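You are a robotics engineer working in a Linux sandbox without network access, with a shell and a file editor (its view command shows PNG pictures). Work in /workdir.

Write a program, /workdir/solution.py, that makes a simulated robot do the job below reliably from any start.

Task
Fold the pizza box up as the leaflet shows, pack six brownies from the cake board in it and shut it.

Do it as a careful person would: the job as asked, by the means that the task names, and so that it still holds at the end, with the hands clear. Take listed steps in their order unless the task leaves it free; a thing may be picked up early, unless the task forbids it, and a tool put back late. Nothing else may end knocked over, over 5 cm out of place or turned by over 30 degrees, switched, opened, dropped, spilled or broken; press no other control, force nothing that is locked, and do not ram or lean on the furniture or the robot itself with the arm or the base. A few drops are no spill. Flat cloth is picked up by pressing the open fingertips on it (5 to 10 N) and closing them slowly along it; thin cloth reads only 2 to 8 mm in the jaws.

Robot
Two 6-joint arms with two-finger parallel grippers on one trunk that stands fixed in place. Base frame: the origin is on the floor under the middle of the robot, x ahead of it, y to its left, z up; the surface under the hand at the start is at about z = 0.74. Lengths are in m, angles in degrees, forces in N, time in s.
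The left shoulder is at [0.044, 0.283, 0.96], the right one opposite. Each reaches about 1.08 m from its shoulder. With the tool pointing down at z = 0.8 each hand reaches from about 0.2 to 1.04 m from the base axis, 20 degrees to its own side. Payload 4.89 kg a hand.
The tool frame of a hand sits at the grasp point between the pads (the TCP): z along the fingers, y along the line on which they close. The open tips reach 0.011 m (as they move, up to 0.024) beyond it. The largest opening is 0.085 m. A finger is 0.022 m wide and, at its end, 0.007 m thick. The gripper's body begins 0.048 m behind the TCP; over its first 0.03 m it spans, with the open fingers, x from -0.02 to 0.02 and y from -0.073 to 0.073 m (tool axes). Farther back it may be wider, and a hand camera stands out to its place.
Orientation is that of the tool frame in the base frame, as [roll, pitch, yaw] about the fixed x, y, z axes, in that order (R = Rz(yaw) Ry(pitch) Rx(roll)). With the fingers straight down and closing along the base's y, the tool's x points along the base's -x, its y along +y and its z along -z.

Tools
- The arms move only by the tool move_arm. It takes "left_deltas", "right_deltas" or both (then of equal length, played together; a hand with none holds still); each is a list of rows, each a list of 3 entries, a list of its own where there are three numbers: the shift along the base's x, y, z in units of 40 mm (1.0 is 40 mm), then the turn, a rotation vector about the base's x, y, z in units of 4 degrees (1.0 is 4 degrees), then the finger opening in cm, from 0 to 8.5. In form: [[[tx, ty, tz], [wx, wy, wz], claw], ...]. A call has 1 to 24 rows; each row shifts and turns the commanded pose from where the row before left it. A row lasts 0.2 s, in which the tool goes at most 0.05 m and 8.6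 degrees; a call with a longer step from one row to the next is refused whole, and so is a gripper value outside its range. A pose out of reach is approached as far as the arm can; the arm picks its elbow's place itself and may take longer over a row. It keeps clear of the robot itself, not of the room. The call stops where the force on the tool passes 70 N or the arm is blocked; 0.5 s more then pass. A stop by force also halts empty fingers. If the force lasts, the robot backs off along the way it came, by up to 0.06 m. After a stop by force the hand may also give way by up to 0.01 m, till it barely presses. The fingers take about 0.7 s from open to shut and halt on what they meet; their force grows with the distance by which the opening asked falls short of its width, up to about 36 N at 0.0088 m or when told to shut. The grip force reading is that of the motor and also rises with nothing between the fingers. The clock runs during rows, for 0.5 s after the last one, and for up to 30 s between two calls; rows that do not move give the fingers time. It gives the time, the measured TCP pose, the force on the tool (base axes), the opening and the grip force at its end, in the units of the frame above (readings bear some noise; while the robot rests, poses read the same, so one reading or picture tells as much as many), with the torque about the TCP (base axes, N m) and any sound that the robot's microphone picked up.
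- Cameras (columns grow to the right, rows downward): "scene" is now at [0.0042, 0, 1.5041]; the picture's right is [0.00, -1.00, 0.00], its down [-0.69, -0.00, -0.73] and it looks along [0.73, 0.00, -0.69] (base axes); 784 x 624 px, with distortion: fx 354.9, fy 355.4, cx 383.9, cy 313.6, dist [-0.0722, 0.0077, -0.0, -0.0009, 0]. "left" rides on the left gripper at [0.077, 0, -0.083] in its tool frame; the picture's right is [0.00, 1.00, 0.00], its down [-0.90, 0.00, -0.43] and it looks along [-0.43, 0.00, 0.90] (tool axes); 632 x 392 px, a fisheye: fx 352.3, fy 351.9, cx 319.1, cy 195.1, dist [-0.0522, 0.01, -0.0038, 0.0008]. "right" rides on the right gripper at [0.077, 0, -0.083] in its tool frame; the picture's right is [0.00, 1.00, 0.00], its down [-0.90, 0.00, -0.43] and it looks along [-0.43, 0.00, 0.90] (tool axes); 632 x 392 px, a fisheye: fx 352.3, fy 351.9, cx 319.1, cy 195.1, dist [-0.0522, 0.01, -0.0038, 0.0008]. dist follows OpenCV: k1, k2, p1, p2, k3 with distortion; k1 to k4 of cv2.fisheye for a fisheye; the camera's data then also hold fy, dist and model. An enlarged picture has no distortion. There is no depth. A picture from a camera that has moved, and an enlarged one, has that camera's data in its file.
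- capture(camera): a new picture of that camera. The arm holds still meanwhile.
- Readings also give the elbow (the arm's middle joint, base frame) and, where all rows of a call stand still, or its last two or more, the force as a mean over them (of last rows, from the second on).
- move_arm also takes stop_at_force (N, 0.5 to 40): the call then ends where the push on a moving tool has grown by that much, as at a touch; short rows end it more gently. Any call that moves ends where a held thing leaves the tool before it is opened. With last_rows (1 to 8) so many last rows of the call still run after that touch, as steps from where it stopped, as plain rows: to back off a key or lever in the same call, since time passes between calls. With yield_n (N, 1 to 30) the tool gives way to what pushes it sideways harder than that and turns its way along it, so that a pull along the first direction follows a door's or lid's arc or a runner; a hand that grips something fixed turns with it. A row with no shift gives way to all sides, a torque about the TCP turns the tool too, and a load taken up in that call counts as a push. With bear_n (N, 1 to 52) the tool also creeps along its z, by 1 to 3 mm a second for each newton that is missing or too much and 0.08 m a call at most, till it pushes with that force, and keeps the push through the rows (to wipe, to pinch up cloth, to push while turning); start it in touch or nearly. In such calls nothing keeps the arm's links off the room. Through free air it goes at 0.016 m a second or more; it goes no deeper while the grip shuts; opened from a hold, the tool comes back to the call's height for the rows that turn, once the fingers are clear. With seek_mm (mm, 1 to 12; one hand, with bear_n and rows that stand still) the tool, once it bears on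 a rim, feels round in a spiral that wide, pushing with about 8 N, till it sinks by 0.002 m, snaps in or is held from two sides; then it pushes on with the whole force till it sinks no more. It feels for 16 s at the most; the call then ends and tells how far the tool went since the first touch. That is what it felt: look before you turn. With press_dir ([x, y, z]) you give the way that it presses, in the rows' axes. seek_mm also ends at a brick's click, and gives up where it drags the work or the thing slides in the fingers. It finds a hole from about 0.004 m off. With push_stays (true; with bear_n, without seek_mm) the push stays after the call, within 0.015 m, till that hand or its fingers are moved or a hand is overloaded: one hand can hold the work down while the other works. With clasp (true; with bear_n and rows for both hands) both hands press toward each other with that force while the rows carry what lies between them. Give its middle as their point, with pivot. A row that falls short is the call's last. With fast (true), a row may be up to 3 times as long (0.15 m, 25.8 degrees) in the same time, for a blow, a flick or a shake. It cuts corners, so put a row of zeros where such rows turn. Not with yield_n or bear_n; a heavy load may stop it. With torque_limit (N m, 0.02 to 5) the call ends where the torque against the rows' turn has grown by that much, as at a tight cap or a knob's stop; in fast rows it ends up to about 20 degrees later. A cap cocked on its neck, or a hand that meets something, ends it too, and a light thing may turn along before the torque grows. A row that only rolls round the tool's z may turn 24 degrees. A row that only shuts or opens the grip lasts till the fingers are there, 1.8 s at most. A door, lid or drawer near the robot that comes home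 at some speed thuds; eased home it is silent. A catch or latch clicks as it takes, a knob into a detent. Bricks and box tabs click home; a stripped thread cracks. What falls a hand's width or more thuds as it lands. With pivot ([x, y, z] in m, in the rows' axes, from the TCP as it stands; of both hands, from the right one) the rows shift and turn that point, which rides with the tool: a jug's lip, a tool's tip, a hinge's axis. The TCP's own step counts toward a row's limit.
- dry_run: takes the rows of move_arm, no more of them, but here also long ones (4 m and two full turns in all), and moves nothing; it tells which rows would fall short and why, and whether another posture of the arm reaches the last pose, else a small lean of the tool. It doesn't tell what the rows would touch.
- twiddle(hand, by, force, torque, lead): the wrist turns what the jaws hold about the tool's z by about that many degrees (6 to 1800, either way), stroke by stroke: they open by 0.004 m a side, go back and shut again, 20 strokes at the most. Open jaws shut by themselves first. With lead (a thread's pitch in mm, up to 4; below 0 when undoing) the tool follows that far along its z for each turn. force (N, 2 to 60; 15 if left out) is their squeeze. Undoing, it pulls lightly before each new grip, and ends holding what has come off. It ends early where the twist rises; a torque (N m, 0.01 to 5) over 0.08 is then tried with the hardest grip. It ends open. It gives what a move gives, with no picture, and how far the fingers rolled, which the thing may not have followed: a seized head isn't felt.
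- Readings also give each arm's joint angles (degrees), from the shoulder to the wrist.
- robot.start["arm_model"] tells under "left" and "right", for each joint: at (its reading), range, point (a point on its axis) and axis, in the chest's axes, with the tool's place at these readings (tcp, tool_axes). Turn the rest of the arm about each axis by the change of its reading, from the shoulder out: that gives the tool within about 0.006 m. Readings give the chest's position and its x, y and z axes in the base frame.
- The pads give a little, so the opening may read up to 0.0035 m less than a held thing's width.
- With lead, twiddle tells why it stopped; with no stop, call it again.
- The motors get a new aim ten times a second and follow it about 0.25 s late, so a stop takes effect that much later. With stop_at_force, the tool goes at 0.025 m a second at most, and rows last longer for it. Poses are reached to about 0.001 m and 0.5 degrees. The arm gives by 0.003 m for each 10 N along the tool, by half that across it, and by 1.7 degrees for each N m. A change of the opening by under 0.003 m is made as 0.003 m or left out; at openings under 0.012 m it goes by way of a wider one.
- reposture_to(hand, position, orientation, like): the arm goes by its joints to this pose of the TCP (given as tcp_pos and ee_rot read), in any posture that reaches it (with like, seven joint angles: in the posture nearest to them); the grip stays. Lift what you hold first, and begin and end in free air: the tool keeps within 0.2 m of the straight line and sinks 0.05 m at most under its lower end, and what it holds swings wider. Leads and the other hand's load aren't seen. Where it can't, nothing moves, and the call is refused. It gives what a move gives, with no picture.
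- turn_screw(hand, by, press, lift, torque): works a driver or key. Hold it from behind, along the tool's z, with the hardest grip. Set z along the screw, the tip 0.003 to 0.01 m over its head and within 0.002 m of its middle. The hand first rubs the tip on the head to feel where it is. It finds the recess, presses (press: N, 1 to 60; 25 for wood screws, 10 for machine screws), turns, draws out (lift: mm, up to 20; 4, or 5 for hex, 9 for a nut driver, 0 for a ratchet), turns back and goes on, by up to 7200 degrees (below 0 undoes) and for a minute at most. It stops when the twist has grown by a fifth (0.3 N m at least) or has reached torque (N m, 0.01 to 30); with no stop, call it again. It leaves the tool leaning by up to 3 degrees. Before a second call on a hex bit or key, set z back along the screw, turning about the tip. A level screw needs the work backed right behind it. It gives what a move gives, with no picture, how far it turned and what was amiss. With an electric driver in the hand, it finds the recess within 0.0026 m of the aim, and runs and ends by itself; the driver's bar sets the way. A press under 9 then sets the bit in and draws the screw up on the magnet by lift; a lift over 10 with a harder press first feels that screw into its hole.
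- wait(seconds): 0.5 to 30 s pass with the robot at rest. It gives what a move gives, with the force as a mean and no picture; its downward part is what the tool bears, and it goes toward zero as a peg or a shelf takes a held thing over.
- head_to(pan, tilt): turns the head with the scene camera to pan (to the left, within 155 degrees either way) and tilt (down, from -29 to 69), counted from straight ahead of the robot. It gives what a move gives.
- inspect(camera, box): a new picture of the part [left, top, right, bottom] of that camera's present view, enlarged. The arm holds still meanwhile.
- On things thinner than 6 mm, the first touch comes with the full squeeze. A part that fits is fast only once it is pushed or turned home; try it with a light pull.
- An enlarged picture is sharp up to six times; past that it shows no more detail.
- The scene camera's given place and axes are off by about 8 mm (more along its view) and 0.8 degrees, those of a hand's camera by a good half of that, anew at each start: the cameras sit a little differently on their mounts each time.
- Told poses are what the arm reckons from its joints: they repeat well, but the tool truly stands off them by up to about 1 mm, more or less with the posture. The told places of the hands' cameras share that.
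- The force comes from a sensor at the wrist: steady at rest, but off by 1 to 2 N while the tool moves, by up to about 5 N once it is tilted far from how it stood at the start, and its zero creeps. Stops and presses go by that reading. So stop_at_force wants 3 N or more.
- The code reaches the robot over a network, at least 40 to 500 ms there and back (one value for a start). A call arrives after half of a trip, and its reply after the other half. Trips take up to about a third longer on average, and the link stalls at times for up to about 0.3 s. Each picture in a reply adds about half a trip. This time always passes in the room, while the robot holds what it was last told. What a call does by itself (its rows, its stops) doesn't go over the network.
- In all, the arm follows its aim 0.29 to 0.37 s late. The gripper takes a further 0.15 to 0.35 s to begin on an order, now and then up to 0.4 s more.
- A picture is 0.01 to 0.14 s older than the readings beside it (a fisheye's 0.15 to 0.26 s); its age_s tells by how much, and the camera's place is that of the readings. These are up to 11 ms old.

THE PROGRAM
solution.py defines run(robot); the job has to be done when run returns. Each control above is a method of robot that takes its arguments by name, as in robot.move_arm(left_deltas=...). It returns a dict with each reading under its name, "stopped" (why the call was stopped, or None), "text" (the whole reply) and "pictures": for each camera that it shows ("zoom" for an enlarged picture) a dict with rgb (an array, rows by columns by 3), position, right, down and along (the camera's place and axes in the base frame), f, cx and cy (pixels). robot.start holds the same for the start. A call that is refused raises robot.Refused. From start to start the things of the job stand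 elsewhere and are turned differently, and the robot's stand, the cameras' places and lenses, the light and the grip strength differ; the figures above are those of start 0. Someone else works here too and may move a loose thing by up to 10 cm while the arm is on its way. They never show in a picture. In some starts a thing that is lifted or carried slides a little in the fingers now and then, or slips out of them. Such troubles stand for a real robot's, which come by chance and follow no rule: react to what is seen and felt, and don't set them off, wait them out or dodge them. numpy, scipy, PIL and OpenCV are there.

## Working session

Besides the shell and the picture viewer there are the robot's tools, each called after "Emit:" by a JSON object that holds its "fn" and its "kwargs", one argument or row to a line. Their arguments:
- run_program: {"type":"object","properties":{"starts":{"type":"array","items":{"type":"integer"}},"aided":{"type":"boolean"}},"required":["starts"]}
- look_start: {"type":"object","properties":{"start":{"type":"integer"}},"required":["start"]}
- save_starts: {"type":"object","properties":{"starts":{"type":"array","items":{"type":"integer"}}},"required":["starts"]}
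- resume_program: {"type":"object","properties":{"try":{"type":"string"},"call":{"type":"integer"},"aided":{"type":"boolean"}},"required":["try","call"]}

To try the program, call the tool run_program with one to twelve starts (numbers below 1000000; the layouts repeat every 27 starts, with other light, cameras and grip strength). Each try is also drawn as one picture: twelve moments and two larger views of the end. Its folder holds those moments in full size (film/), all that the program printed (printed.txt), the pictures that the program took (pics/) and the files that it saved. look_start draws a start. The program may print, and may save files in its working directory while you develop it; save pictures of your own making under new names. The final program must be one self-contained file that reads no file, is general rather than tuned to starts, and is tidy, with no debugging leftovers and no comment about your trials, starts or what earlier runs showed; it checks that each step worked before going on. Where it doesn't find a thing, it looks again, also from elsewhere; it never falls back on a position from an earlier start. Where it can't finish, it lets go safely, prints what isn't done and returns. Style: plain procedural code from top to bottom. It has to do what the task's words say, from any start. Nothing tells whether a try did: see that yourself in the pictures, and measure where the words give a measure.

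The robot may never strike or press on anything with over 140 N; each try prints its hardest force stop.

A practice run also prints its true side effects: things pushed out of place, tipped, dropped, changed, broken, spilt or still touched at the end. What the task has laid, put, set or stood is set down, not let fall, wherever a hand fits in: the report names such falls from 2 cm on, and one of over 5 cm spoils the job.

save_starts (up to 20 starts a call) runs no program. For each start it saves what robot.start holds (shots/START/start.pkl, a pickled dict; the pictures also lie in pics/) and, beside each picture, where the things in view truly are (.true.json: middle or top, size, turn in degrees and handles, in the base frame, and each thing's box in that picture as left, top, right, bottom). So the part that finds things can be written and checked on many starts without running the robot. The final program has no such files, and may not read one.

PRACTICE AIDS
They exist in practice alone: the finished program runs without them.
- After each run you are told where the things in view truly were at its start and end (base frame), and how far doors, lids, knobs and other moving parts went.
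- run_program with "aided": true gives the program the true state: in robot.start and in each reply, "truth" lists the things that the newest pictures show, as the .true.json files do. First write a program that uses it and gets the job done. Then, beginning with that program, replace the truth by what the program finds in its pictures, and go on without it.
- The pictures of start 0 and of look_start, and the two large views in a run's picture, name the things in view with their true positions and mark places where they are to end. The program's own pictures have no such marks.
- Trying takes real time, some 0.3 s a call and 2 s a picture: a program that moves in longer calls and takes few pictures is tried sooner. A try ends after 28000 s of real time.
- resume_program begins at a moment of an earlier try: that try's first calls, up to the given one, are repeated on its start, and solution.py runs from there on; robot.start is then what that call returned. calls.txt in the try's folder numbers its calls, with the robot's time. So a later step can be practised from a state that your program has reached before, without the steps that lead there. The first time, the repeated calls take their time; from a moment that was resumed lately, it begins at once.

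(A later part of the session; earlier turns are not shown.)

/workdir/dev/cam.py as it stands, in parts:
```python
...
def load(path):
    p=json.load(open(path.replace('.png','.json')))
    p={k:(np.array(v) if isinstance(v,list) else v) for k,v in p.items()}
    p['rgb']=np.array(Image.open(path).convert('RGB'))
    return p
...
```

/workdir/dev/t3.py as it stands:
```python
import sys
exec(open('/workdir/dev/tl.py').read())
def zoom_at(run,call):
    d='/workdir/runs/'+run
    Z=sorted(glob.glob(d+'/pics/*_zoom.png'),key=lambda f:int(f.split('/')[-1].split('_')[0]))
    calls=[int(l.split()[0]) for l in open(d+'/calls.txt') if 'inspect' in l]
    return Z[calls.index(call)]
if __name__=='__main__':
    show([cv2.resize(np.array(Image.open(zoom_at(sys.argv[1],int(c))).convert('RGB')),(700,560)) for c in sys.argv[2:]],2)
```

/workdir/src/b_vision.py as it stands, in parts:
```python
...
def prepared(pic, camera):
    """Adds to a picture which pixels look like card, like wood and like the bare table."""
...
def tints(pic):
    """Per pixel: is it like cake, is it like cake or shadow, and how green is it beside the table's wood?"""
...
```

Emit:
{"fn": "run_program", "kwargs": {
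  "starts": [115,116,117,118,119,120,121,122,124,125,126,127],
  "aided": true
}}

```text
start 115: the program ran to its end; ended at 971 s after 560 calls; force stops 0; side effects: none; picture: runs/072_start115/film.png
truly, at the start (base frame, m): pizza box middle [0.785, 0.186, 0.741], turned -14.0 degrees; brownie middle [0.705, -0.18, 0.76], turned -89.0 degrees; pizza box inside top [0.785, 0.188, 0.742], turned -14.0 degrees; brownie middle [0.625, -0.182, 0.76], turned -90.0 degrees; brownie middle [0.623, -0.104, 0.76], turned -85.0 degrees; brownie middle [0.703, -0.102, 0.76], turned -89.0 degrees; brownie middle [0.785, -0.178, 0.76], turned -89.0 degrees; brownie middle [0.783, -0.1, 0.76], turned -85.0 degrees; pizza box left front ear middle [0.638, 0.109, 0.741], turned to -0.0 degrees (shut 90.0, open 0.0); pizza box left side middle [0.666, 0.217, 0.741], turned to 0.0 degrees (shut 90.0, open 0.0); pizza box left back ear middle [0.694, 0.325, 0.741], turned to 0.0 degrees (shut 90.0, open 0.0); folded teal t-shirt middle [0.735, -0.35, 0.771], turned -89.0 degrees; cake board middle [0.704, -0.141, 0.745], turned -89.0 degrees; folded teal t-shirt middle [0.745, -0.346, 0.75], turned -91.0 degrees; pizza box front wall middle [0.757, 0.078, 0.741], turned to -0.0 degrees (shut 90.0, open 0.0); pizza box wall top middle [0.75, 0.05, 0.741], turned to -0.0 degrees (shut 90.0, open 0.0)
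truly, at the end (base frame, m): pizza box middle [0.702, 0.044, 0.741], turned -1.0 degrees; brownie middle [0.735, 0.097, 0.752], turned -91.0 degrees; pizza box inside top [0.702, 0.045, 0.742], turned -1.0 degrees; brownie middle [0.734, 0.049, 0.752], turned -91.0 degrees; brownie middle [0.668, 0.049, 0.752], turned -91.0 degrees; brownie middle [0.733, 0.001, 0.752], turned -91.0 degrees; brownie middle [0.667, 0.002, 0.752], turned -91.0 degrees; folded teal t-shirt middle [0.735, -0.35, 0.771], turned -89.0 degrees; folded teal t-shirt middle [0.745, -0.346, 0.75], turned -91.0 degrees
truly, parts that move: pizza box left front ear turns from 90 (shut) to 0 (open) degrees: -0 at the start, -76 to 158.3 on the way, 89.6 at the end; pizza box left side turns from 90 (shut) to 0 (open) degrees: 0 at the start, 0 to 161.5 on the way, 89.4 at the end; pizza box left back ear turns from 90 (shut) to 0 (open) degrees: 0 at the start, -75.9 to 172 on the way, 90.7 at the end; pizza box front wall turns from 90 (shut) to 0 (open) degrees: -0 at the start, -3 to 90.6 on the way, 89.5 at the end; pizza box wall top turns from 90 (shut) to 0 (open) degrees: -0 at the start, -0.1 to 91.6 on the way, 86.3 at the end; pizza box left lid wing turns from 90 (shut) to 0 (open) degrees: 0 at the start, -0.4 to 109.3 on the way, 88 at the end; pizza box lid flap turns from 90 (shut) to 0 (open) degrees: 0 at the start, -0.5 to 124.3 on the way, 88.1 at the end; pizza box inner wall turns from 90 (shut) to 0 (open) degrees: -0 at the start, -0 to 119.1 on the way, 92.9 at the end
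The box is folded, packed with six brownies and shut.

start 116: the program ran to its end; ended at 917 s after 491 calls; force stops 0; side effects: none; picture: runs/072_start116/film.png
truly, at the start (base frame, m): pizza box middle [0.667, 0.219, 0.741], turned -3.0 degrees; brownie middle [0.642, -0.136, 0.76], turned -90.0 degrees; pizza box inside top [0.667, 0.22, 0.742], turned -3.0 degrees; brownie middle [0.639, -0.058, 0.76], turned -85.0 degrees; brownie middle [0.799, -0.053, 0.76], turned -85.0 degrees; brownie middle [0.722, -0.134, 0.76], turned -89.0 degrees; brownie middle [0.802, -0.131, 0.76], turned -88.0 degrees; brownie middle [0.719, -0.056, 0.76], turned -88.0 degrees; folded teal t-shirt middle [0.735, -0.3, 0.771], turned -89.0 degrees; pizza box back wall middle [0.672, 0.331, 0.741], turned to -0.0 degrees (shut 90.0, open 0.0); folded teal t-shirt middle [0.745, -0.296, 0.75], turned -91.0 degrees; pizza box right back ear middle [0.794, 0.325, 0.741], turned to 0.0 degrees (shut 90.0, open 0.0); pizza box lid middle [0.677, 0.438, 0.741], turned to 0.0 degrees (shut 90.0, open 0.0); pizza box left back ear middle [0.55, 0.335, 0.741], turned to 0.0 degrees (shut 90.0, open 0.0); pizza box right side middle [0.79, 0.213, 0.741], turned to 0.0 degrees (shut 90.0, open 0.0); pizza box left side middle [0.545, 0.224, 0.741], turned to -0.0 degrees (shut 90.0, open 0.0)
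truly, at the end (base frame, m): pizza box middle [0.701, 0.095, 0.741], turned 0.0 degrees; brownie middle [0.735, 0.147, 0.752], turned -90.0 degrees; pizza box inside top [0.701, 0.097, 0.742], turned 0.0 degrees; brownie middle [0.735, 0.099, 0.752], turned -90.0 degrees; brownie middle [0.735, 0.054, 0.752], turned -89.0 degrees; folded teal t-shirt middle [0.735, -0.3, 0.771], turned -89.0 degrees; folded teal t-shirt middle [0.745, -0.296, 0.75], turned -91.0 degrees
truly, parts that move: pizza box back wall turns from 90 (shut) to 0 (open) degrees: -0 at the start, -1 to 90.5 on the way, 90.5 at the end; pizza box right back ear turns from 90 (shut) to 0 (open) degrees: 0 at the start, -66.7 to 171.9 on the way, 91 at the end; pizza box lid turns from 90 (shut) to 0 (open) degrees: 0 at the start, -1.3 to 91.8 on the way, 91.8 at the end; pizza box left back ear turns from 90 (shut) to 0 (open) degrees: 0 at the start, -72.9 to 172 on the way, 91.1 at the end; pizza box right side turns from 90 (shut) to 0 (open) degrees: 0 at the start, 0 to 159.6 on the way, 89.4 at the end; pizza box left side turns from 90 (shut) to 0 (open) degrees: -0 at the start, -0 to 160.7 on the way, 89.4 at the end; pizza box left lid wing turns from 90 (shut) to 0 (open) degrees: 0 at the start, 0 to 109.4 on the way, 88 at the end; pizza box lid flap turns from 90 (shut) to 0 (open) degrees: 0 at the start, -1.2 to 124.6 on the way, 88.5 at the end
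The box is folded, packed with six brownies and shut.

start 117: the program ran to its end; ended at 924 s after 521 calls; force stops 0; side effects: none; picture: runs/072_start117/film.png
truly, at the start (base frame, m): pizza box middle [0.837, 0.196, 0.741], turned -13.0 degrees; brownie middle [0.8, -0.139, 0.76], turned -90.0 degrees; pizza box inside top [0.837, 0.198, 0.742], turned -13.0 degrees; brownie middle [0.72, -0.061, 0.76], turned -90.0 degrees; brownie middle [0.72, -0.139, 0.76], turned -91.0 degrees; brownie middle [0.8, -0.061, 0.76], turned -86.0 degrees; brownie middle [0.64, -0.061, 0.76], turned -86.0 degrees; brownie middle [0.64, -0.139, 0.76], turned -92.0 degrees; pizza box left back ear middle [0.743, 0.332, 0.741], turned to 0.0 degrees (shut 90.0, open 0.0); pizza box left side middle [0.718, 0.223, 0.741], turned to 0.0 degrees (shut 90.0, open 0.0); pizza box left lid wing middle [0.777, 0.439, 0.741], turned to 0.0 degrees (shut 90.0, open 0.0); pizza box back wall middle [0.862, 0.305, 0.741], turned to -0.0 degrees (shut 90.0, open 0.0); pizza box left front ear middle [0.693, 0.114, 0.741], turned to -0.0 degrees (shut 90.0, open 0.0); pizza box lid middle [0.886, 0.41, 0.741], turned to 0.0 degrees (shut 90.0, open 0.0); folded teal t-shirt middle [0.735, -0.3, 0.771], turned -89.0 degrees; folded teal t-shirt middle [0.745, -0.296, 0.75], turned -91.0 degrees
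truly, at the end (base frame, m): pizza box middle [0.703, 0.089, 0.741], turned -1.0 degrees; brownie middle [0.736, 0.143, 0.752], turned -91.0 degrees; pizza box inside top [0.703, 0.091, 0.742], turned -1.0 degrees; brownie middle [0.67, 0.142, 0.752], turned -91.0 degrees; brownie middle [0.736, 0.093, 0.752], turned -91.0 degrees; brownie middle [0.67, 0.094, 0.752], turned -91.0 degrees; brownie middle [0.736, 0.045, 0.752], turned -91.0 degrees; brownie middle [0.67, 0.046, 0.752], turned -90.0 degrees; folded teal t-shirt middle [0.735, -0.3, 0.771], turned -89.0 degrees; folded teal t-shirt middle [0.745, -0.296, 0.75], turned -91.0 degrees
truly, parts that move: pizza box left back ear turns from 90 (shut) to 0 (open) degrees: 0 at the start, -75.8 to 172 on the way, 90.6 at the end; pizza box left side turns from 90 (shut) to 0 (open) degrees: 0 at the start, 0 to 161.7 on the way, 89.3 at the end; pizza box left lid wing turns from 90 (shut) to 0 (open) degrees: 0 at the start, -0.1 to 109.1 on the way, 88 at the end; pizza box back wall turns from 90 (shut) to 0 (open) degrees: -0 at the start, -0.9 to 90.5 on the way, 90.2 at the end; pizza box left front ear turns from 90 (shut) to 0 (open) degrees: -0 at the start, -75.9 to 158.5 on the way, 89.6 at the end; pizza box lid turns from 90 (shut) to 0 (open) degrees: 0 at the start, 0 to 92 on the way, 92 at the end; pizza box front wall turns from 90 (shut) to 0 (open) degrees: -0 at the start, -3.4 to 90.5 on the way, 89.5 at the end; pizza box wall top turns from 90 (shut) to 0 (open) degrees: -0 at the start, -0.1 to 91.3 on the way, 84.6 at the end
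The box is folded, packed with six brownies and shut.

start 118: the program ran to its end; ended at 1020 s after 578 calls; force stops 0; side effects: none; picture: runs/072_start118/film.png
truly, at the start (base frame, m): pizza box middle [0.83, 0.274, 0.741], turned -21.0 degrees; brownie middle [0.746, 0.013, 0.76], turned -97.0 degrees; pizza box inside top [0.831, 0.276, 0.742], turned -21.0 degrees; brownie middle [0.667, 0.022, 0.76], turned -93.0 degrees; brownie middle [0.737, -0.064, 0.76], turned -97.0 degrees; brownie middle [0.817, -0.073, 0.76], turned -97.0 degrees; brownie middle [0.826, 0.004, 0.76], turned -93.0 degrees; brownie middle [0.658, -0.055, 0.76], turned -98.0 degrees; folded teal t-shirt middle [0.735, -0.25, 0.771], turned -89.0 degrees; cake board middle [0.742, -0.025, 0.745], turned -96.0 degrees; folded teal t-shirt middle [0.745, -0.246, 0.75], turned -91.0 degrees; pizza box left front ear middle [0.676, 0.213, 0.741], turned to -0.0 degrees (shut 90.0, open 0.0); pizza box left side middle [0.716, 0.318, 0.741], turned to 0.0 degrees (shut 90.0, open 0.0); pizza box left back ear middle [0.755, 0.422, 0.741], turned to 0.0 degrees (shut 90.0, open 0.0); pizza box front wall middle [0.791, 0.169, 0.741], turned to -0.0 degrees (shut 90.0, open 0.0); pizza box wall top middle [0.78, 0.142, 0.741], turned to -0.0 degrees (shut 90.0, open 0.0)
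truly, at the end (base frame, m): pizza box middle [0.702, 0.173, 0.741], turned 0.0 degrees; brownie middle [0.734, 0.227, 0.752], turned -90.0 degrees; pizza box inside top [0.702, 0.174, 0.742], turned 0.0 degrees; brownie middle [0.734, 0.178, 0.752], turned -90.0 degrees; brownie middle [0.669, 0.179, 0.752], turned -90.0 degrees; brownie middle [0.734, 0.13, 0.752], turned -90.0 degrees; brownie middle [0.669, 0.13, 0.752], turned -91.0 degrees; pizza box left back ear middle [0.635, 0.255, 0.768], turned to 91.0 degrees (shut 90.0, open 0.0); folded teal t-shirt middle [0.735, -0.25, 0.771], turned -89.0 degrees; pizza box back wall middle [0.703, 0.258, 0.768], turned to 90.3 degrees (shut 90.0, open 0.0); folded teal t-shirt middle [0.745, -0.246, 0.75], turned -91.0 degrees
truly, parts that move: pizza box left front ear turns from 90 (shut) to 0 (open) degrees: -0 at the start, -76.8 to 154.3 on the way, 89.6 at the end; pizza box left side turns from 90 (shut) to 0 (open) degrees: 0 at the start, 0 to 161.7 on the way, 89.6 at the end; pizza box left back ear turns from 90 (shut) to 0 (open) degrees: 0 at the start, -76.7 to 172 on the way, 91 at the end; pizza box front wall turns from 90 (shut) to 0 (open) degrees: -0 at the start, -4 to 90.6 on the way, 89.5 at the end; pizza box wall top turns from 90 (shut) to 0 (open) degrees: -0 at the start, -0.1 to 91.9 on the way, 85.2 at the end; pizza box left lid wing turns from 90 (shut) to 0 (open) degrees: 0 at the start, 0 to 109.3 on the way, 88 at the end; pizza box inner wall turns from 90 (shut) to 0 (open) degrees: -0 at the start, -0.3 to 133.8 on the way, 94 at the end; pizza box right front ear turns from 90 (shut) to 0 (open) degrees: -0 at the start, -73.3 to 156.4 on the way, 89.6 at the end
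The box is folded, packed with six brownies and shut.

start 119: the program ran to its end; ended at 935 s after 517 calls; force stops 0; side effects: none; picture: runs/072_start119/film.png
truly, at the start (base frame, m): pizza box middle [0.865, 0.185, 0.741], turned 23.0 degrees; brownie middle [0.942, -0.194, 0.76], turned -78.0 degrees; pizza box inside top [0.864, 0.186, 0.742], turned 23.0 degrees; brownie middle [0.847, -0.134, 0.76], turned -78.0 degrees; brownie middle [0.926, -0.118, 0.76], turned -74.0 degrees; brownie middle [0.785, -0.227, 0.76], turned -80.0 degrees; brownie middle [0.769, -0.151, 0.76], turned -74.0 degrees; brownie middle [0.864, -0.211, 0.76], turned -79.0 degrees; pizza box left back ear middle [0.708, 0.239, 0.741], turned to 0.0 degrees (shut 90.0, open 0.0); pizza box left side middle [0.752, 0.136, 0.741], turned to 0.0 degrees (shut 90.0, open 0.0); pizza box left lid wing middle [0.672, 0.345, 0.741], turned to 0.0 degrees (shut 90.0, open 0.0); pizza box left front ear middle [0.797, 0.034, 0.741], turned to -0.0 degrees (shut 90.0, open 0.0)
truly, at the end (base frame, m): pizza box middle [0.772, 0.035, 0.741], turned 0.0 degrees; brownie middle [0.806, 0.088, 0.752], turned -90.0 degrees; pizza box inside top [0.772, 0.036, 0.742], turned 0.0 degrees; brownie middle [0.805, 0.041, 0.752], turned -90.0 degrees; brownie middle [0.739, 0.039, 0.752], turned -90.0 degrees; brownie middle [0.805, -0.007, 0.752], turned -90.0 degrees; folded teal t-shirt middle [0.835, -0.4, 0.771], turned -89.0 degrees; folded teal t-shirt middle [0.845, -0.396, 0.75], turned -91.0 degrees
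truly, parts that move: pizza box left back ear turns from 90 (shut) to 0 (open) degrees: 0 at the start, -72.8 to 172 on the way, 90.3 at the end; pizza box left side turns from 90 (shut) to 0 (open) degrees: 0 at the start, -1.6 to 160.7 on the way, 89.4 at the end; pizza box left lid wing turns from 90 (shut) to 0 (open) degrees: 0 at the start, -0.2 to 109.3 on the way, 88 at the end; pizza box left front ear turns from 90 (shut) to 0 (open) degrees: -0 at the start, -72.9 to 157.9 on the way, 89.6 at the end; pizza box lid flap turns from 90 (shut) to 0 (open) degrees: 0 at the start, -1.3 to 124.5 on the way, 88 at the end; pizza box lid turns from 90 (shut) to 0 (open) degrees: 0 at the start, -1.1 to 92.3 on the way, 92.3 at the end; pizza box back wall turns from 90 (shut) to 0 (open) degrees: -0 at the start, -1 to 90.5 on the way, 90.5 at the end; pizza box front wall turns from 90 (shut) to 0 (open) degrees: -0 at the start, -3.8 to 91.5 on the way, 89.5 at the end
The box is folded, packed with six brownies and shut.

start 120: the program ran to its end; ended at 852 s after 509 calls; force stops 0; side effects: none; picture: runs/072_start120/film.png
truly, at the start (base frame, m): pizza box middle [0.699, 0.172, 0.741], turned -23.0 degrees; brownie middle [0.773, -0.106, 0.76], turned -87.0 degrees; pizza box inside top [0.7, 0.173, 0.742], turned -23.0 degrees; brownie middle [0.613, -0.105, 0.76], turned -87.0 degrees; brownie middle [0.693, -0.183, 0.76], turned -91.0 degrees; brownie middle [0.773, -0.184, 0.76], turned -91.0 degrees; brownie middle [0.693, -0.105, 0.76], turned -90.0 degrees; brownie middle [0.613, -0.183, 0.76], turned -92.0 degrees; folded teal t-shirt middle [0.735, -0.349, 0.771], turned -89.0 degrees; folded teal t-shirt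 middle [0.745, -0.345, 0.75], turned -91.0 degrees; pizza box left side middle [0.586, 0.22, 0.741], turned to 0.0 degrees (shut 90.0, open 0.0); pizza box left back ear middle [0.63, 0.322, 0.741], turned to 0.0 degrees (shut 90.0, open 0.0); cake board middle [0.693, -0.144, 0.745], turned -90.0 degrees; pizza box left front ear middle [0.543, 0.117, 0.741], turned to -0.0 degrees (shut 90.0, open 0.0); pizza box back wall middle [0.743, 0.275, 0.741], turned to -0.0 degrees (shut 90.0, open 0.0); pizza box front wall middle [0.655, 0.069, 0.741], turned to -0.0 degrees (shut 90.0, open 0.0)
truly, at the end (base frame, m): pizza box middle [0.703, 0.041, 0.741], turned -1.0 degrees; brownie middle [0.738, 0.094, 0.752], turned -91.0 degrees; pizza box inside top [0.703, 0.042, 0.742], turned -1.0 degrees; brownie middle [0.735, 0.047, 0.752], turned -91.0 degrees; brownie middle [0.735, -0.002, 0.752], turned -91.0 degrees; brownie middle [0.67, -0.001, 0.752], turned -91.0 degrees; folded teal t-shirt middle [0.735, -0.349, 0.771], turned -89.0 degrees; folded teal t-shirt middle [0.745, -0.345, 0.75], turned -91.0 degrees
truly, parts that move: pizza box left side turns from 90 (shut) to 0 (open) degrees: 0 at the start, 0 to 161.1 on the way, 89.3 at the end; pizza box left back ear turns from 90 (shut) to 0 (open) degrees: 0 at the start, -74.3 to 172 on the way, 90.1 at the end; pizza box left front ear turns from 90 (shut) to 0 (open) degrees: -0 at the start, -74.4 to 155.7 on the way, 89.6 at the end; pizza box back wall turns from 90 (shut) to 0 (open) degrees: -0 at the start, -1.1 to 90.5 on the way, 90.4 at the end; pizza box front wall turns from 90 (shut) to 0 (open) degrees: -0 at the start, -4.3 to 90.6 on the way, 89.5 at the end; pizza box left lid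 wing turns from 90 (shut) to 0 (open) degrees: 0 at the start, 0 to 109.5 on the way, 88 at the end; pizza box lid flap turns from 90 (shut) to 0 (open) degrees: 0 at the start, 0 to 124.9 on the way, 88.5 at the end; pizza box lid turns from 90 (shut) to 0 (open) degrees: 0 at the start, -0.5 to 91.8 on the way, 91.8 at the end
The box is folded, packed with six brownies and shut.

start 121: the program ran to its end; ended at 907 s after 498 calls; force stops 0; side effects: none; picture: runs/072_start121/film.png
truly, at the start (base frame, m): pizza box middle [0.805, 0.135, 0.741], turned 18.0 degrees; brownie middle [0.736, -0.223, 0.76], turned -87.0 degrees; pizza box inside top [0.804, 0.137, 0.742], turned 18.0 degrees; brownie middle [0.895, -0.21, 0.76], turned -86.0 degrees; brownie middle [0.73, -0.145, 0.76], turned -82.0 degrees; brownie middle [0.81, -0.139, 0.76], turned -85.0 degrees; brownie middle [0.889, -0.133, 0.76], turned -82.0 degrees; brownie middle [0.816, -0.217, 0.76], turned -86.0 degrees; pizza box left back ear middle [0.654, 0.203, 0.741], turned to 0.0 degrees (shut 90.0, open 0.0); pizza box left lid wing middle [0.628, 0.312, 0.741], turned to 0.0 degrees (shut 90.0, open 0.0); folded teal t-shirt middle [0.785, -0.399, 0.771], turned -89.0 degrees; pizza box left side middle [0.688, 0.097, 0.741], turned to 0.0 degrees (shut 90.0, open 0.0); pizza box back wall middle [0.77, 0.242, 0.741], turned to -0.0 degrees (shut 90.0, open 0.0); folded teal t-shirt middle [0.795, -0.395, 0.75], turned -91.0 degrees; pizza box lid middle [0.737, 0.344, 0.741], turned to 0.0 degrees (shut 90.0, open 0.0); cake board middle [0.813, -0.178, 0.745], turned -85.0 degrees
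truly, at the end (base frame, m): pizza box middle [0.726, 0.014, 0.741], turned 1.0 degrees; brownie middle [0.759, 0.068, 0.752], turned -89.0 degrees; pizza box inside top [0.726, 0.015, 0.742], turned 1.0 degrees; brownie middle [0.76, 0.02, 0.752], turned -89.0 degrees; brownie middle [0.694, 0.02, 0.752], turned -89.0 degrees; brownie middle [0.761, -0.028, 0.752], turned -89.0 degrees; folded teal t-shirt middle [0.785, -0.399, 0.771], turned -89.0 degrees; folded teal t-shirt middle [0.795, -0.395, 0.75], turned -91.0 degrees
truly, parts that move: pizza box left back ear turns from 90 (shut) to 0 (open) degrees: 0 at the start, -71.4 to 172 on the way, 91.1 at the end; pizza box left lid wing turns from 90 (shut) to 0 (open) degrees: 0 at the start, -0.2 to 108.9 on the way, 88 at the end; pizza box left side turns from 90 (shut) to 0 (open) degrees: 0 at the start, -0.2 to 160.3 on the way, 89.5 at the end; pizza box back wall turns from 90 (shut) to 0 (open) degrees: -0 at the start, -1.1 to 90.5 on the way, 90.5 at the end; pizza box lid turns from 90 (shut) to 0 (open) degrees: 0 at the start, -0.2 to 91.8 on the way, 91.8 at the end; pizza box lid flap turns from 90 (shut) to 0 (open) degrees: 0 at the start, -1.2 to 124.6 on the way, 88.5 at the end; pizza box left front ear turns from 90 (shut) to 0 (open) degrees: -0 at the start, -71.4 to 156.9 on the way, 89.6 at the end; pizza box front wall turns from 90 (shut) to 0 (open) degrees: -0 at the start, -2.4 to 90.6 on the way, 89.5 at the end
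The box is folded, packed with six brownies and shut.

start 122: the program ran to its end; ended at 878 s after 521 calls; force stops 0; side effects: none; picture: runs/072_start122/film.png
truly, at the start (base frame, m): pizza box middle [0.772, 0.221, 0.741], turned 9.0 degrees; brownie middle [0.764, -0.07, 0.76], turned -89.0 degrees; pizza box inside top [0.772, 0.222, 0.742], turned 9.0 degrees; brownie middle [0.684, -0.072, 0.76], turned -85.0 degrees; brownie middle [0.686, -0.15, 0.76], turned -90.0 degrees; brownie middle [0.766, -0.148, 0.76], turned -89.0 degrees; brownie middle [0.846, -0.146, 0.76], turned -89.0 degrees; brownie middle [0.844, -0.068, 0.76], turned -85.0 degrees; pizza box left side middle [0.651, 0.202, 0.741], turned to 0.0 degrees (shut 90.0, open 0.0); folded teal t-shirt middle [0.735, -0.349, 0.771], turned -89.0 degrees; pizza box left back ear middle [0.634, 0.312, 0.741], turned to 0.0 degrees (shut 90.0, open 0.0); folded teal t-shirt middle [0.745, -0.345, 0.75], turned -91.0 degrees; pizza box left front ear middle [0.668, 0.092, 0.741], turned to -0.0 degrees (shut 90.0, open 0.0); pizza box back wall middle [0.755, 0.332, 0.741], turned to -0.0 degrees (shut 90.0, open 0.0); pizza box left lid wing middle [0.626, 0.424, 0.741], turned to 0.0 degrees (shut 90.0, open 0.0); pizza box front wall middle [0.789, 0.11, 0.741], turned to -0.0 degrees (shut 90.0, open 0.0)
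truly, at the end (base frame, m): pizza box middle [0.704, 0.077, 0.741], turned 0.0 degrees; pizza box inside top [0.704, 0.078, 0.742], turned 0.0 degrees; folded teal t-shirt middle [0.735, -0.349, 0.771], turned -89.0 degrees; folded teal t-shirt middle [0.745, -0.345, 0.75], turned -91.0 degrees
truly, parts that move: pizza box left side turns from 90 (shut) to 0 (open) degrees: 0 at the start, 0 to 161.8 on the way, 89.4 at the end; pizza box left back ear turns from 90 (shut) to 0 (open) degrees: 0 at the start, -76.9 to 172 on the way, 90 at the end; pizza box left front ear turns from 90 (shut) to 0 (open) degrees: -0 at the start, -76.6 to 156.7 on the way, 89.6 at the end; pizza box back wall turns from 90 (shut) to 0 (open) degrees: -0 at the start, -1.1 to 90.5 on the way, 90.5 at the end; pizza box left lid wing turns from 90 (shut) to 0 (open) degrees: 0 at the start, 0 to 109.5 on the way, 88 at the end; pizza box front wall turns from 90 (shut) to 0 (open) degrees: -0 at the start, -3.5 to 90.6 on the way, 89.5 at the end; pizza box lid flap turns from 90 (shut) to 0 (open) degrees: 0 at the start, 0 to 124.6 on the way, 88.4 at the end; pizza box lid turns from 90 (shut) to 0 (open) degrees: 0 at the start, -0.4 to 91.9 on the way, 91.9 at the end
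The box is folded, packed with six brownies and shut.

start 124: the program ran to its end; ended at 1114 s after 529 calls; force stops 0; side effects: none; picture: runs/072_start124/film.png
truly, at the start (base frame, m): pizza box middle [0.794, 0.219, 0.741], turned -14.0 degrees; brownie middle [0.806, -0.036, 0.76], turned -98.0 degrees; pizza box inside top [0.795, 0.22, 0.742], turned -14.0 degrees; brownie middle [0.795, -0.114, 0.76], turned -98.0 degrees; brownie middle [0.885, -0.047, 0.76], turned -94.0 degrees; brownie middle [0.716, -0.103, 0.76], turned -99.0 degrees; brownie middle [0.875, -0.124, 0.76], turned -98.0 degrees; brownie middle [0.727, -0.026, 0.76], turned -94.0 degrees; pizza box left side middle [0.675, 0.247, 0.741], turned to -0.0 degrees (shut 90.0, open 0.0); pizza box left back ear middle [0.701, 0.355, 0.741], turned to 0.0 degrees (shut 90.0, open 0.0); pizza box left front ear middle [0.649, 0.138, 0.741], turned to -0.0 degrees (shut 90.0, open 0.0); pizza box back wall middle [0.82, 0.327, 0.741], turned to -0.0 degrees (shut 90.0, open 0.0); pizza box front wall middle [0.768, 0.11, 0.741], turned to -0.0 degrees (shut 90.0, open 0.0); pizza box wall top middle [0.761, 0.081, 0.741], turned to -0.0 degrees (shut 90.0, open 0.0); pizza box left lid wing middle [0.737, 0.462, 0.741], turned to 0.0 degrees (shut 90.0, open 0.0); pizza box inner wall middle [0.755, 0.053, 0.741], turned to -0.0 degrees (shut 90.0, open 0.0)
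truly, at the end (base frame, m): pizza box middle [0.758, 0.124, 0.741], turned -1.0 degrees; brownie middle [0.79, 0.178, 0.752], turned -91.0 degrees; pizza box inside top [0.758, 0.125, 0.742], turned -1.0 degrees; brownie middle [0.725, 0.178, 0.752], turned -91.0 degrees; brownie middle [0.79, 0.129, 0.752], turned -91.0 degrees; brownie middle [0.724, 0.13, 0.752], turned -91.0 degrees; brownie middle [0.79, 0.082, 0.752], turned -90.0 degrees; brownie middle [0.724, 0.083, 0.752], turned -91.0 degrees; folded teal t-shirt middle [0.835, -0.3, 0.771], turned -89.0 degrees
truly, parts that move: pizza box left side turns from 90 (shut) to 0 (open) degrees: -0 at the start, -2.2 to 161 on the way, 90.9 at the end; pizza box left back ear turns from 90 (shut) to 0 (open) degrees: 0 at the start, -74.1 to 172 on the way, 92.6 at the end; pizza box left front ear turns from 90 (shut) to 0 (open) degrees: -0 at the start, -74.1 to 158.2 on the way, 89.6 at the end; pizza box back wall turns from 90 (shut) to 0 (open) degrees: -0 at the start, -1.3 to 90.5 on the way, 90.3 at the end; pizza box front wall turns from 90 (shut) to 0 (open) degrees: -0 at the start, -3.3 to 90.6 on the way, 89.5 at the end; pizza box wall top turns from 90 (shut) to 0 (open) degrees: -0 at the start, -0.1 to 92.9 on the way, 85.8 at the end; pizza box left lid wing turns from 90 (shut) to 0 (open) degrees: 0 at the start, -0.4 to 109 on the way, 88.2 at the end; pizza box inner wall turns from 90 (shut) to 0 (open) degrees: -0 at the start, -0.1 to 140.5 on the way, 93.3 at the end
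The box is folded, packed with six brownies and shut.

start 125: the program ran to its end; ended at 834 s after 517 calls; force stops 0; side effects: none; picture: runs/072_start125/film.png
truly, at the start (base frame, m): pizza box middle [0.728, 0.15, 0.741], turned -46.0 degrees; brownie middle [0.673, -0.199, 0.76], turned -93.0 degrees; pizza box inside top [0.729, 0.151, 0.742], turned -46.0 degrees; brownie middle [0.676, -0.121, 0.76], turned -88.0 degrees; brownie middle [0.756, -0.124, 0.76], turned -92.0 degrees; brownie middle [0.836, -0.126, 0.76], turned -88.0 degrees; brownie middle [0.833, -0.204, 0.76], turned -92.0 degrees; brownie middle [0.753, -0.202, 0.76], turned -92.0 degrees; pizza box left front ear middle [0.563, 0.16, 0.741], turned to -0.0 degrees (shut 90.0, open 0.0); pizza box inner wall middle [0.607, 0.032, 0.741], turned to 0.0 degrees (shut 90.0, open 0.0); pizza box wall top middle [0.627, 0.052, 0.741], turned to -0.0 degrees (shut 90.0, open 0.0); pizza box front wall middle [0.648, 0.072, 0.741], turned to -0.0 degrees (shut 90.0, open 0.0); pizza box left side middle [0.642, 0.238, 0.741], turned to 0.0 degrees (shut 90.0, open 0.0); folded teal t-shirt middle [0.735, -0.4, 0.771], turned -89.0 degrees; pizza box right front ear middle [0.734, -0.015, 0.741], turned to -0.0 degrees (shut 90.0, open 0.0); folded teal t-shirt middle [0.745, -0.396, 0.75], turned -91.0 degrees
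truly, at the end (base frame, m): pizza box middle [0.704, 0.028, 0.741], turned 0.0 degrees; brownie middle [0.737, 0.083, 0.752], turned -90.0 degrees; pizza box inside top [0.704, 0.029, 0.742], turned 0.0 degrees; brownie middle [0.737, 0.033, 0.752], turned -90.0 degrees; brownie middle [0.737, -0.015, 0.752], turned -90.0 degrees; folded teal t-shirt middle [0.735, -0.4, 0.771], turned -89.0 degrees; folded teal t-shirt middle [0.745, -0.396, 0.75], turned -91.0 degrees
truly, parts that move: pizza box left front ear turns from 90 (shut) to 0 (open) degrees: -0 at the start, -73.2 to 157.2 on the way, 89.6 at the end; pizza box inner wall turns from 90 (shut) to 0 (open) degrees: 0 at the start, 0 to 116.6 on the way, 93.9 at the end; pizza box wall top turns from 90 (shut) to 0 (open) degrees: -0 at the start, -0.1 to 91.4 on the way, 85.3 at the end; pizza box front wall turns from 90 (shut) to 0 (open) degrees: -0 at the start, -3.3 to 90.6 on the way, 89.5 at the end; pizza box left side turns from 90 (shut) to 0 (open) degrees: 0 at the start, 0 to 160.8 on the way, 89.4 at the end; pizza box right front ear turns from 90 (shut) to 0 (open) degrees: -0 at the start, -69.5 to 157.1 on the way, 89.6 at the end; pizza box left back ear turns from 90 (shut) to 0 (open) degrees: 0 at the start, -73.1 to 172 on the way, 90 at the end; pizza box left lid wing turns from 90 (shut) to 0 (open) degrees: 0 at the start, 0 to 109.2 on the way, 88 at the end
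The box is folded, packed with six brownies and shut.

start 126: the program ran to its end; ended at 902 s after 499 calls; force stops 0; side effects: none; picture: runs/072_start126/film.png
truly, at the start (base frame, m): pizza box middle [0.729, 0.154, 0.741], turned -11.0 degrees; brownie middle [0.675, -0.081, 0.76], turned -89.0 degrees; pizza box inside top [0.729, 0.156, 0.742], turned -11.0 degrees; brownie middle [0.831, -0.168, 0.76], turned -93.0 degrees; brownie middle [0.751, -0.164, 0.76], turned -94.0 degrees; brownie middle [0.671, -0.159, 0.76], turned -95.0 degrees; brownie middle [0.835, -0.09, 0.76], turned -90.0 degrees; brownie middle [0.755, -0.086, 0.76], turned -93.0 degrees; pizza box left side middle [0.608, 0.177, 0.741], turned to 0.0 degrees (shut 90.0, open 0.0); pizza box left back ear middle [0.629, 0.286, 0.741], turned to 0.0 degrees (shut 90.0, open 0.0); pizza box left front ear middle [0.588, 0.067, 0.741], turned to -0.0 degrees (shut 90.0, open 0.0); folded teal t-shirt middle [0.735, -0.349, 0.771], turned -89.0 degrees; folded teal t-shirt middle [0.745, -0.345, 0.75], turned -91.0 degrees; pizza box left lid wing middle [0.659, 0.395, 0.741], turned to 0.0 degrees (shut 90.0, open 0.0); pizza box back wall middle [0.75, 0.264, 0.741], turned to -0.0 degrees (shut 90.0, open 0.0); pizza box front wall middle [0.708, 0.044, 0.741], turned to -0.0 degrees (shut 90.0, open 0.0)
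truly, at the end (base frame, m): pizza box middle [0.702, 0.067, 0.741], turned 0.0 degrees; brownie middle [0.735, 0.122, 0.752], turned -90.0 degrees; pizza box inside top [0.702, 0.068, 0.742], turned 0.0 degrees; brownie middle [0.669, 0.12, 0.752], turned -89.0 degrees; brownie middle [0.736, 0.071, 0.752], turned -89.0 degrees; brownie middle [0.669, 0.071, 0.752], turned -88.0 degrees; brownie middle [0.735, 0.024, 0.752], turned -89.0 degrees; brownie middle [0.669, 0.024, 0.752], turned -89.0 degrees; folded teal t-shirt middle [0.735, -0.349, 0.771], turned -89.0 degrees; folded teal t-shirt middle [0.745, -0.345, 0.75], turned -91.0 degrees
truly, parts that move: pizza box left side turns from 90 (shut) to 0 (open) degrees: 0 at the start, 0 to 161.8 on the way, 89.4 at the end; pizza box left back ear turns from 90 (shut) to 0 (open) degrees: 0 at the start, -76.9 to 172 on the way, 90.8 at the end; pizza box left front ear turns from 90 (shut) to 0 (open) degrees: -0 at the start, -76.7 to 158.1 on the way, 89.6 at the end; pizza box left lid wing turns from 90 (shut) to 0 (open) degrees: 0 at the start, 0 to 109.4 on the way, 88 at the end; pizza box back wall turns from 90 (shut) to 0 (open) degrees: -0 at the start, -1 to 90.5 on the way, 90.5 at the end; pizza box front wall turns from 90 (shut) to 0 (open) degrees: -0 at the start, -4.3 to 90.6 on the way, 89.5 at the end; pizza box lid flap turns from 90 (shut) to 0 (open) degrees: 0 at the start, -1.2 to 124.5 on the way, 88.4 at the end; pizza box lid turns from 90 (shut) to 0 (open) degrees: 0 at the start, -0.5 to 91.9 on the way, 91.9 at the end
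The box is folded, packed with six brownies and shut.

start 127: the program ran to its end; ended at 899 s after 513 calls; force stops 0; side effects: none; picture: runs/072_start127/film.png
truly, at the start (base frame, m): pizza box middle [0.793, 0.179, 0.741], turned 5.0 degrees; brownie middle [0.808, -0.125, 0.76], turned -80.0 degrees; pizza box inside top [0.793, 0.18, 0.742], turned 5.0 degrees; brownie middle [0.737, -0.211, 0.76], turned -85.0 degrees; brownie middle [0.649, -0.142, 0.76], turned -80.0 degrees; brownie middle [0.729, -0.134, 0.76], turned -84.0 degrees; brownie middle [0.657, -0.22, 0.76], turned -86.0 degrees; brownie middle [0.816, -0.203, 0.76], turned -84.0 degrees; folded teal t-shirt middle [0.735, -0.4, 0.771], turned -89.0 degrees; folded teal t-shirt middle [0.745, -0.396, 0.75], turned -91.0 degrees; pizza box left side middle [0.671, 0.168, 0.741], turned to 0.0 degrees (shut 90.0, open 0.0); pizza box left front ear middle [0.681, 0.057, 0.741], turned to -0.0 degrees (shut 90.0, open 0.0); pizza box left back ear middle [0.662, 0.279, 0.741], turned to 0.0 degrees (shut 90.0, open 0.0); cake board middle [0.733, -0.172, 0.745], turned -84.0 degrees; pizza box front wall middle [0.803, 0.067, 0.741], turned to -0.0 degrees (shut 90.0, open 0.0); pizza box left lid wing middle [0.661, 0.391, 0.741], turned to 0.0 degrees (shut 90.0, open 0.0)
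truly, at the end (base frame, m): pizza box middle [0.703, 0.025, 0.741], turned -1.0 degrees; brownie middle [0.738, 0.079, 0.752], turned -91.0 degrees; pizza box inside top [0.703, 0.027, 0.742], turned -1.0 degrees; brownie middle [0.737, 0.029, 0.752], turned -91.0 degrees; brownie middle [0.737, -0.017, 0.752], turned -91.0 degrees; brownie middle [0.671, -0.017, 0.752], turned -90.0 degrees; folded teal t-shirt middle [0.735, -0.4, 0.771], turned -89.0 degrees; folded teal t-shirt middle [0.745, -0.396, 0.75], turned -91.0 degrees
truly, parts that move: pizza box left side turns from 90 (shut) to 0 (open) degrees: 0 at the start, 0 to 161.9 on the way, 89.4 at the end; pizza box left front ear turns from 90 (shut) to 0 (open) degrees: -0 at the start, -76.5 to 157.7 on the way, 89.6 at the end; pizza box left back ear turns from 90 (shut) to 0 (open) degrees: 0 at the start, -77 to 172 on the way, 90.3 at the end; pizza box front wall turns from 90 (shut) to 0 (open) degrees: -0 at the start, -3.1 to 90.6 on the way, 89.5 at the end; pizza box left lid wing turns from 90 (shut) to 0 (open) degrees: 0 at the start, 0 to 109.6 on the way, 88 at the end; pizza box lid flap turns from 90 (shut) to 0 (open) degrees: 0 at the start, -1 to 124.7 on the way, 88.3 at the end; pizza box lid turns from 90 (shut) to 0 (open) degrees: 0 at the start, 0 to 92 on the way, 92 at the end; pizza box wall top turns from 90 (shut) to 0 (open) degrees: -0 at the start, -0.1 to 91.3 on the way, 85 at the end
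The box is folded, packed with six brownies and shut.
```

```bash
cd /workdir; W=170 ./g 072 '^FAIL|NOMATCH|Error'
```

```text
== runs/072_start115
== runs/072_start116
== runs/072_start117
== runs/072_start118
FAIL 1 find_board () 0 call 18 six brownies are not to be seen | box(1.2 0.2 -0.2)
FAIL 1 find_board () 1 call 24 six brownies are not to be seen | box(1.2 0.2 -0.2)
FAIL 1 find_board () 2 call 30 six brownies are not to be seen | box(1.2 0.2 -0.2)
FAIL 19 bring_tray () 0 call 296 six brownies are not to be seen | llw=55 l=3 lf=63 rlw=55 box(2.0 -0.1 0.2)
FAIL 19 bring_tray () 1 call 306 six brownies are not to be seen | llw=55 l=3 lf=63 rlw=55 box(1.1 1.4 0.4)
== runs/072_start119
== runs/072_start120
 LOOK 29 place_blank:803/slide_blank NOMATCH box(-8.3 -2.0 -8.9) q0 | true 
== runs/072_start121
== runs/072_start122
== runs/072_start124
== runs/072_start125
 LOOK 29 place_blank:803/slide_blank NOMATCH box(-15.6 -7.3 -19.3) q0 | true 
== runs/072_start126
== runs/072_start127
```

```bash
cd /workdir; grep -E '^  BR' runs/072_start118/log.txt | head -9 | cut -c1-260; python3 - <<'EOF'
exec(open('/workdir/dev/t3.py').read().split("if __name__")[0])
ims=[]
for call in (18,36):
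    pic=prepared(load(zoom_at('072_start118',call)),'scene')
    cake,dark,gr=tints(pic)
    ims.append(np.vstack([pic['rgb'],np.dstack([cake*255,dark*255,pic['bare']*255]).astype(np.uint8)]))
cv2.imwrite('/workdir/o.jpg',cv2.resize(np.hstack(ims)[...,::-1],None,fx=0.7,fy=0.7))
EOF
```

```text
  BR 17 find_board:715 0.38 [([109, -329, 10], -7), ([90, -254, 10], -3), ([-65, -293, 10], -3), ([12, -274, 10], -5), ([32, -348, 10], -9), ([-45, -368, 10], -7)]
  BR 18 find_board:718 0.19 [([109, -329, 10], -7), ([90, -254, 10], -3), ([-65, -294, 10], -3), ([31, -349, 10], -7), ([12, -274, 10], -5)]
  BR 23 find_board:715 0.38 [([109, -330, 10], -7), ([90, -254, 10], -3), ([-65, -293, 10], -3), ([12, -274, 10], -5), ([-46, -368, 10], -9), ([32, -348, 10], -9)]
  BR 24 find_board:718 0.23 [([109, -330, 10], -7), ([90, -254, 10], -3), ([-65, -293, 10], -3), ([32, -348, 10], -9), ([13, -274, 10], -5)]
  BR 29 find_board:715 0.38 [([109, -330, 10], -7), ([91, -254, 10], -5), ([-65, -294, 10], -3), ([12, -274, 10], -5), ([32, -349, 10], -7), ([-45, -369, 10], -7)]
  BR 30 find_board:718 0.27 [([109, -330, 10], -7), ([91, -255, 10], -3), ([-65, -294, 10], -3), ([12, -274, 10], -3), ([32, -349, 10], -9)]
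  BR 35 find_board:715 0.38 [([109, -330, 10], -7), ([90, -254, 10], -3), ([-64, -294, 10], -1), ([12, -274, 10], -3), ([-45, -369, 10], -7), ([32, -349, 10], -7)]
  BR 36 find_board:718 0.31 [([109, -330, 10], -7), ([91, -255, 10], -1), ([-64, -295, 10], -1), ([32, -349, 10], -9), ([13, -275, 10], -5), ([-46, -370, 10], -7)]
  BR 295 bring_tray:1162/find_board 0.38 [([73, -302, 10], -9), ([94, -228, 10], -1), ([-4, -282, 10], -5), ([16, -208, 10], -5), ([-81, -263, 10], -7), ([-61, -187, 10], -1)]
```

View /workdir/o.jpg

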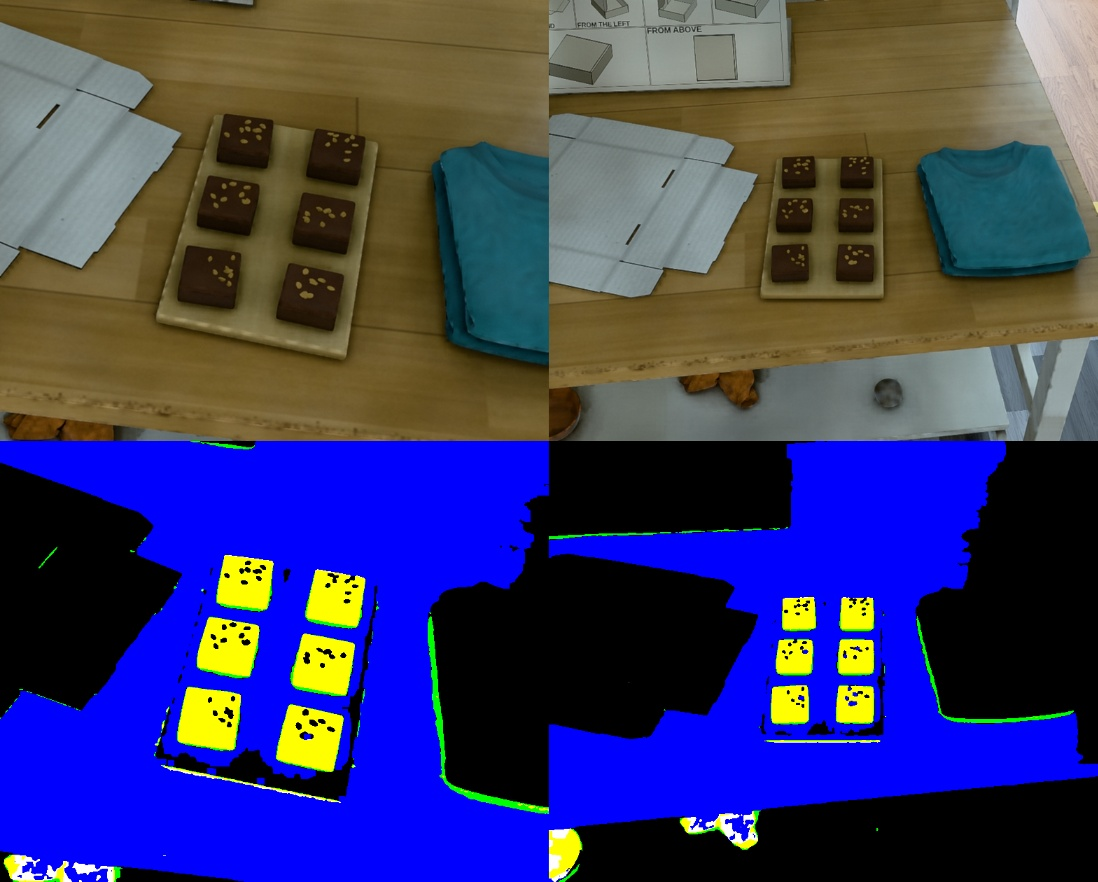

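Emit:
{"fn": "save_starts", "kwargs": {
  "starts": [200,201,202,203,204,205,206,207,208,209,210,211,212,213,214,215,216,217,218,219]
}}

```text
shots/200: start.pkl, pics/000_scene.true.json, pics/000_right.true.json, pics/000_left.true.json
shots/201: start.pkl, pics/000_scene.true.json, pics/000_right.true.json, pics/000_left.true.json
shots/202: start.pkl, pics/000_scene.true.json, pics/000_right.true.json, pics/000_left.true.json
shots/203: start.pkl, pics/000_scene.true.json, pics/000_right.true.json, pics/000_left.true.json
shots/204: start.pkl, pics/000_scene.true.json, pics/000_right.true.json, pics/000_left.true.json
shots/205: start.pkl, pics/000_scene.true.json, pics/000_right.true.json, pics/000_left.true.json
shots/206: start.pkl, pics/000_scene.true.json, pics/000_right.true.json, pics/000_left.true.json
shots/207: start.pkl, pics/000_scene.true.json, pics/000_right.true.json, pics/000_left.true.json
shots/208: start.pkl, pics/000_scene.true.json, pics/000_right.true.json, pics/000_left.true.json
shots/209: start.pkl, pics/000_scene.true.json, pics/000_right.true.json, pics/000_left.true.json
shots/210: start.pkl, pics/000_scene.true.json, pics/000_right.true.json, pics/000_left.true.json
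shots/211: start.pkl, pics/000_scene.true.json, pics/000_right.true.json, pics/000_left.true.json
shots/212: start.pkl, pics/000_scene.true.json, pics/000_right.true.json, pics/000_left.true.json
shots/213: start.pkl, pics/000_scene.true.json, pics/000_right.true.json, pics/000_left.true.json
shots/214: start.pkl, pics/000_scene.true.json, pics/000_right.true.json, pics/000_left.true.json
shots/215: start.pkl, pics/000_scene.true.json, pics/000_right.true.json, pics/000_left.true.json
shots/216: start.pkl, pics/000_scene.true.json, pics/000_right.true.json, pics/000_left.true.json
shots/217: start.pkl, pics/000_scene.true.json, pics/000_right.true.json, pics/000_left.true.json
shots/218: start.pkl, pics/000_scene.true.json, pics/000_right.true.json, pics/000_left.true.json
shots/219: start.pkl, pics/000_scene.true.json, pics/000_right.true.json, pics/000_left.true.json
```

Emit:
{"fn": "save_starts", "kwargs": {
  "starts": [220,221,222,223,224,225,226,227,228,229,230,231,232,233,234,235,236,237,238,239]
}}

```text
shots/220: start.pkl, pics/000_scene.true.json, pics/000_right.true.json, pics/000_left.true.json
shots/221: start.pkl, pics/000_scene.true.json, pics/000_right.true.json, pics/000_left.true.json
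shots/222: start.pkl, pics/000_scene.true.json, pics/000_right.true.json, pics/000_left.true.json
shots/223: start.pkl, pics/000_scene.true.json, pics/000_right.true.json, pics/000_left.true.json
shots/224: start.pkl, pics/000_scene.true.json, pics/000_right.true.json, pics/000_left.true.json
shots/225: start.pkl, pics/000_scene.true.json, pics/000_right.true.json, pics/000_left.true.json
shots/226: start.pkl, pics/000_scene.true.json, pics/000_right.true.json, pics/000_left.true.json
shots/227: start.pkl, pics/000_scene.true.json, pics/000_right.true.json, pics/000_left.true.json
shots/228: start.pkl, pics/000_scene.true.json, pics/000_right.true.json, pics/000_left.true.json
shots/229: start.pkl, pics/000_scene.true.json, pics/000_right.true.json, pics/000_left.true.json
shots/230: start.pkl, pics/000_scene.true.json, pics/000_right.true.json, pics/000_left.true.json
shots/231: start.pkl, pics/000_scene.true.json, pics/000_right.true.json, pics/000_left.true.json
shots/232: start.pkl, pics/000_scene.true.json, pics/000_right.true.json, pics/000_left.true.json
shots/233: start.pkl, pics/000_scene.true.json, pics/000_right.true.json, pics/000_left.true.json
shots/234: start.pkl, pics/000_scene.true.json, pics/000_right.true.json, pics/000_left.true.json
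shots/235: start.pkl, pics/000_scene.true.json, pics/000_right.true.json, pics/000_left.true.json
shots/236: start.pkl, pics/000_scene.true.json, pics/000_right.true.json, pics/000_left.true.json
shots/237: start.pkl, pics/000_scene.true.json, pics/000_right.true.json, pics/000_left.true.json
shots/238: start.pkl, pics/000_scene.true.json, pics/000_right.true.json, pics/000_left.true.json
shots/239: start.pkl, pics/000_scene.true.json, pics/000_right.true.json, pics/000_left.true.json
```

Emit:
{"fn": "save_starts", "kwargs": {
  "starts": [240,241,242,243,244,245,246,247,248,249,250,251,252,253,254,255,256,257,258,118]
}}

```text
shots/240: start.pkl, pics/000_scene.true.json, pics/000_right.true.json, pics/000_left.true.json
shots/241: start.pkl, pics/000_scene.true.json, pics/000_right.true.json, pics/000_left.true.json
shots/242: start.pkl, pics/000_scene.true.json, pics/000_right.true.json, pics/000_left.true.json
shots/243: start.pkl, pics/000_scene.true.json, pics/000_right.true.json, pics/000_left.true.json
shots/244: start.pkl, pics/000_scene.true.json, pics/000_right.true.json, pics/000_left.true.json
shots/245: start.pkl, pics/000_scene.true.json, pics/000_right.true.json, pics/000_left.true.json
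shots/246: start.pkl, pics/000_scene.true.json, pics/000_right.true.json, pics/000_left.true.json
shots/247: start.pkl, pics/000_scene.true.json, pics/000_right.true.json, pics/000_left.true.json
shots/248: start.pkl, pics/000_scene.true.json, pics/000_right.true.json, pics/000_left.true.json
shots/249: start.pkl, pics/000_scene.true.json, pics/000_right.true.json, pics/000_left.true.json
shots/250: start.pkl, pics/000_scene.true.json, pics/000_right.true.json, pics/000_left.true.json
shots/251: start.pkl, pics/000_scene.true.json, pics/000_right.true.json, pics/000_left.true.json
shots/252: start.pkl, pics/000_scene.true.json, pics/000_right.true.json, pics/000_left.true.json
shots/253: start.pkl, pics/000_scene.true.json, pics/000_right.true.json, pics/000_left.true.json
shots/254: start.pkl, pics/000_scene.true.json, pics/000_right.true.json, pics/000_left.true.json
shots/255: start.pkl, pics/000_scene.true.json, pics/000_right.true.json, pics/000_left.true.json
shots/256: start.pkl, pics/000_scene.true.json, pics/000_right.true.json, pics/000_left.true.json
shots/257: start.pkl, pics/000_scene.true.json, pics/000_right.true.json, pics/000_left.true.json
shots/258: start.pkl, pics/000_scene.true.json, pics/000_right.true.json, pics/000_left.true.json
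shots/118: start.pkl, pics/000_scene.true.json, pics/000_right.true.json, pics/000_left.true.json
```

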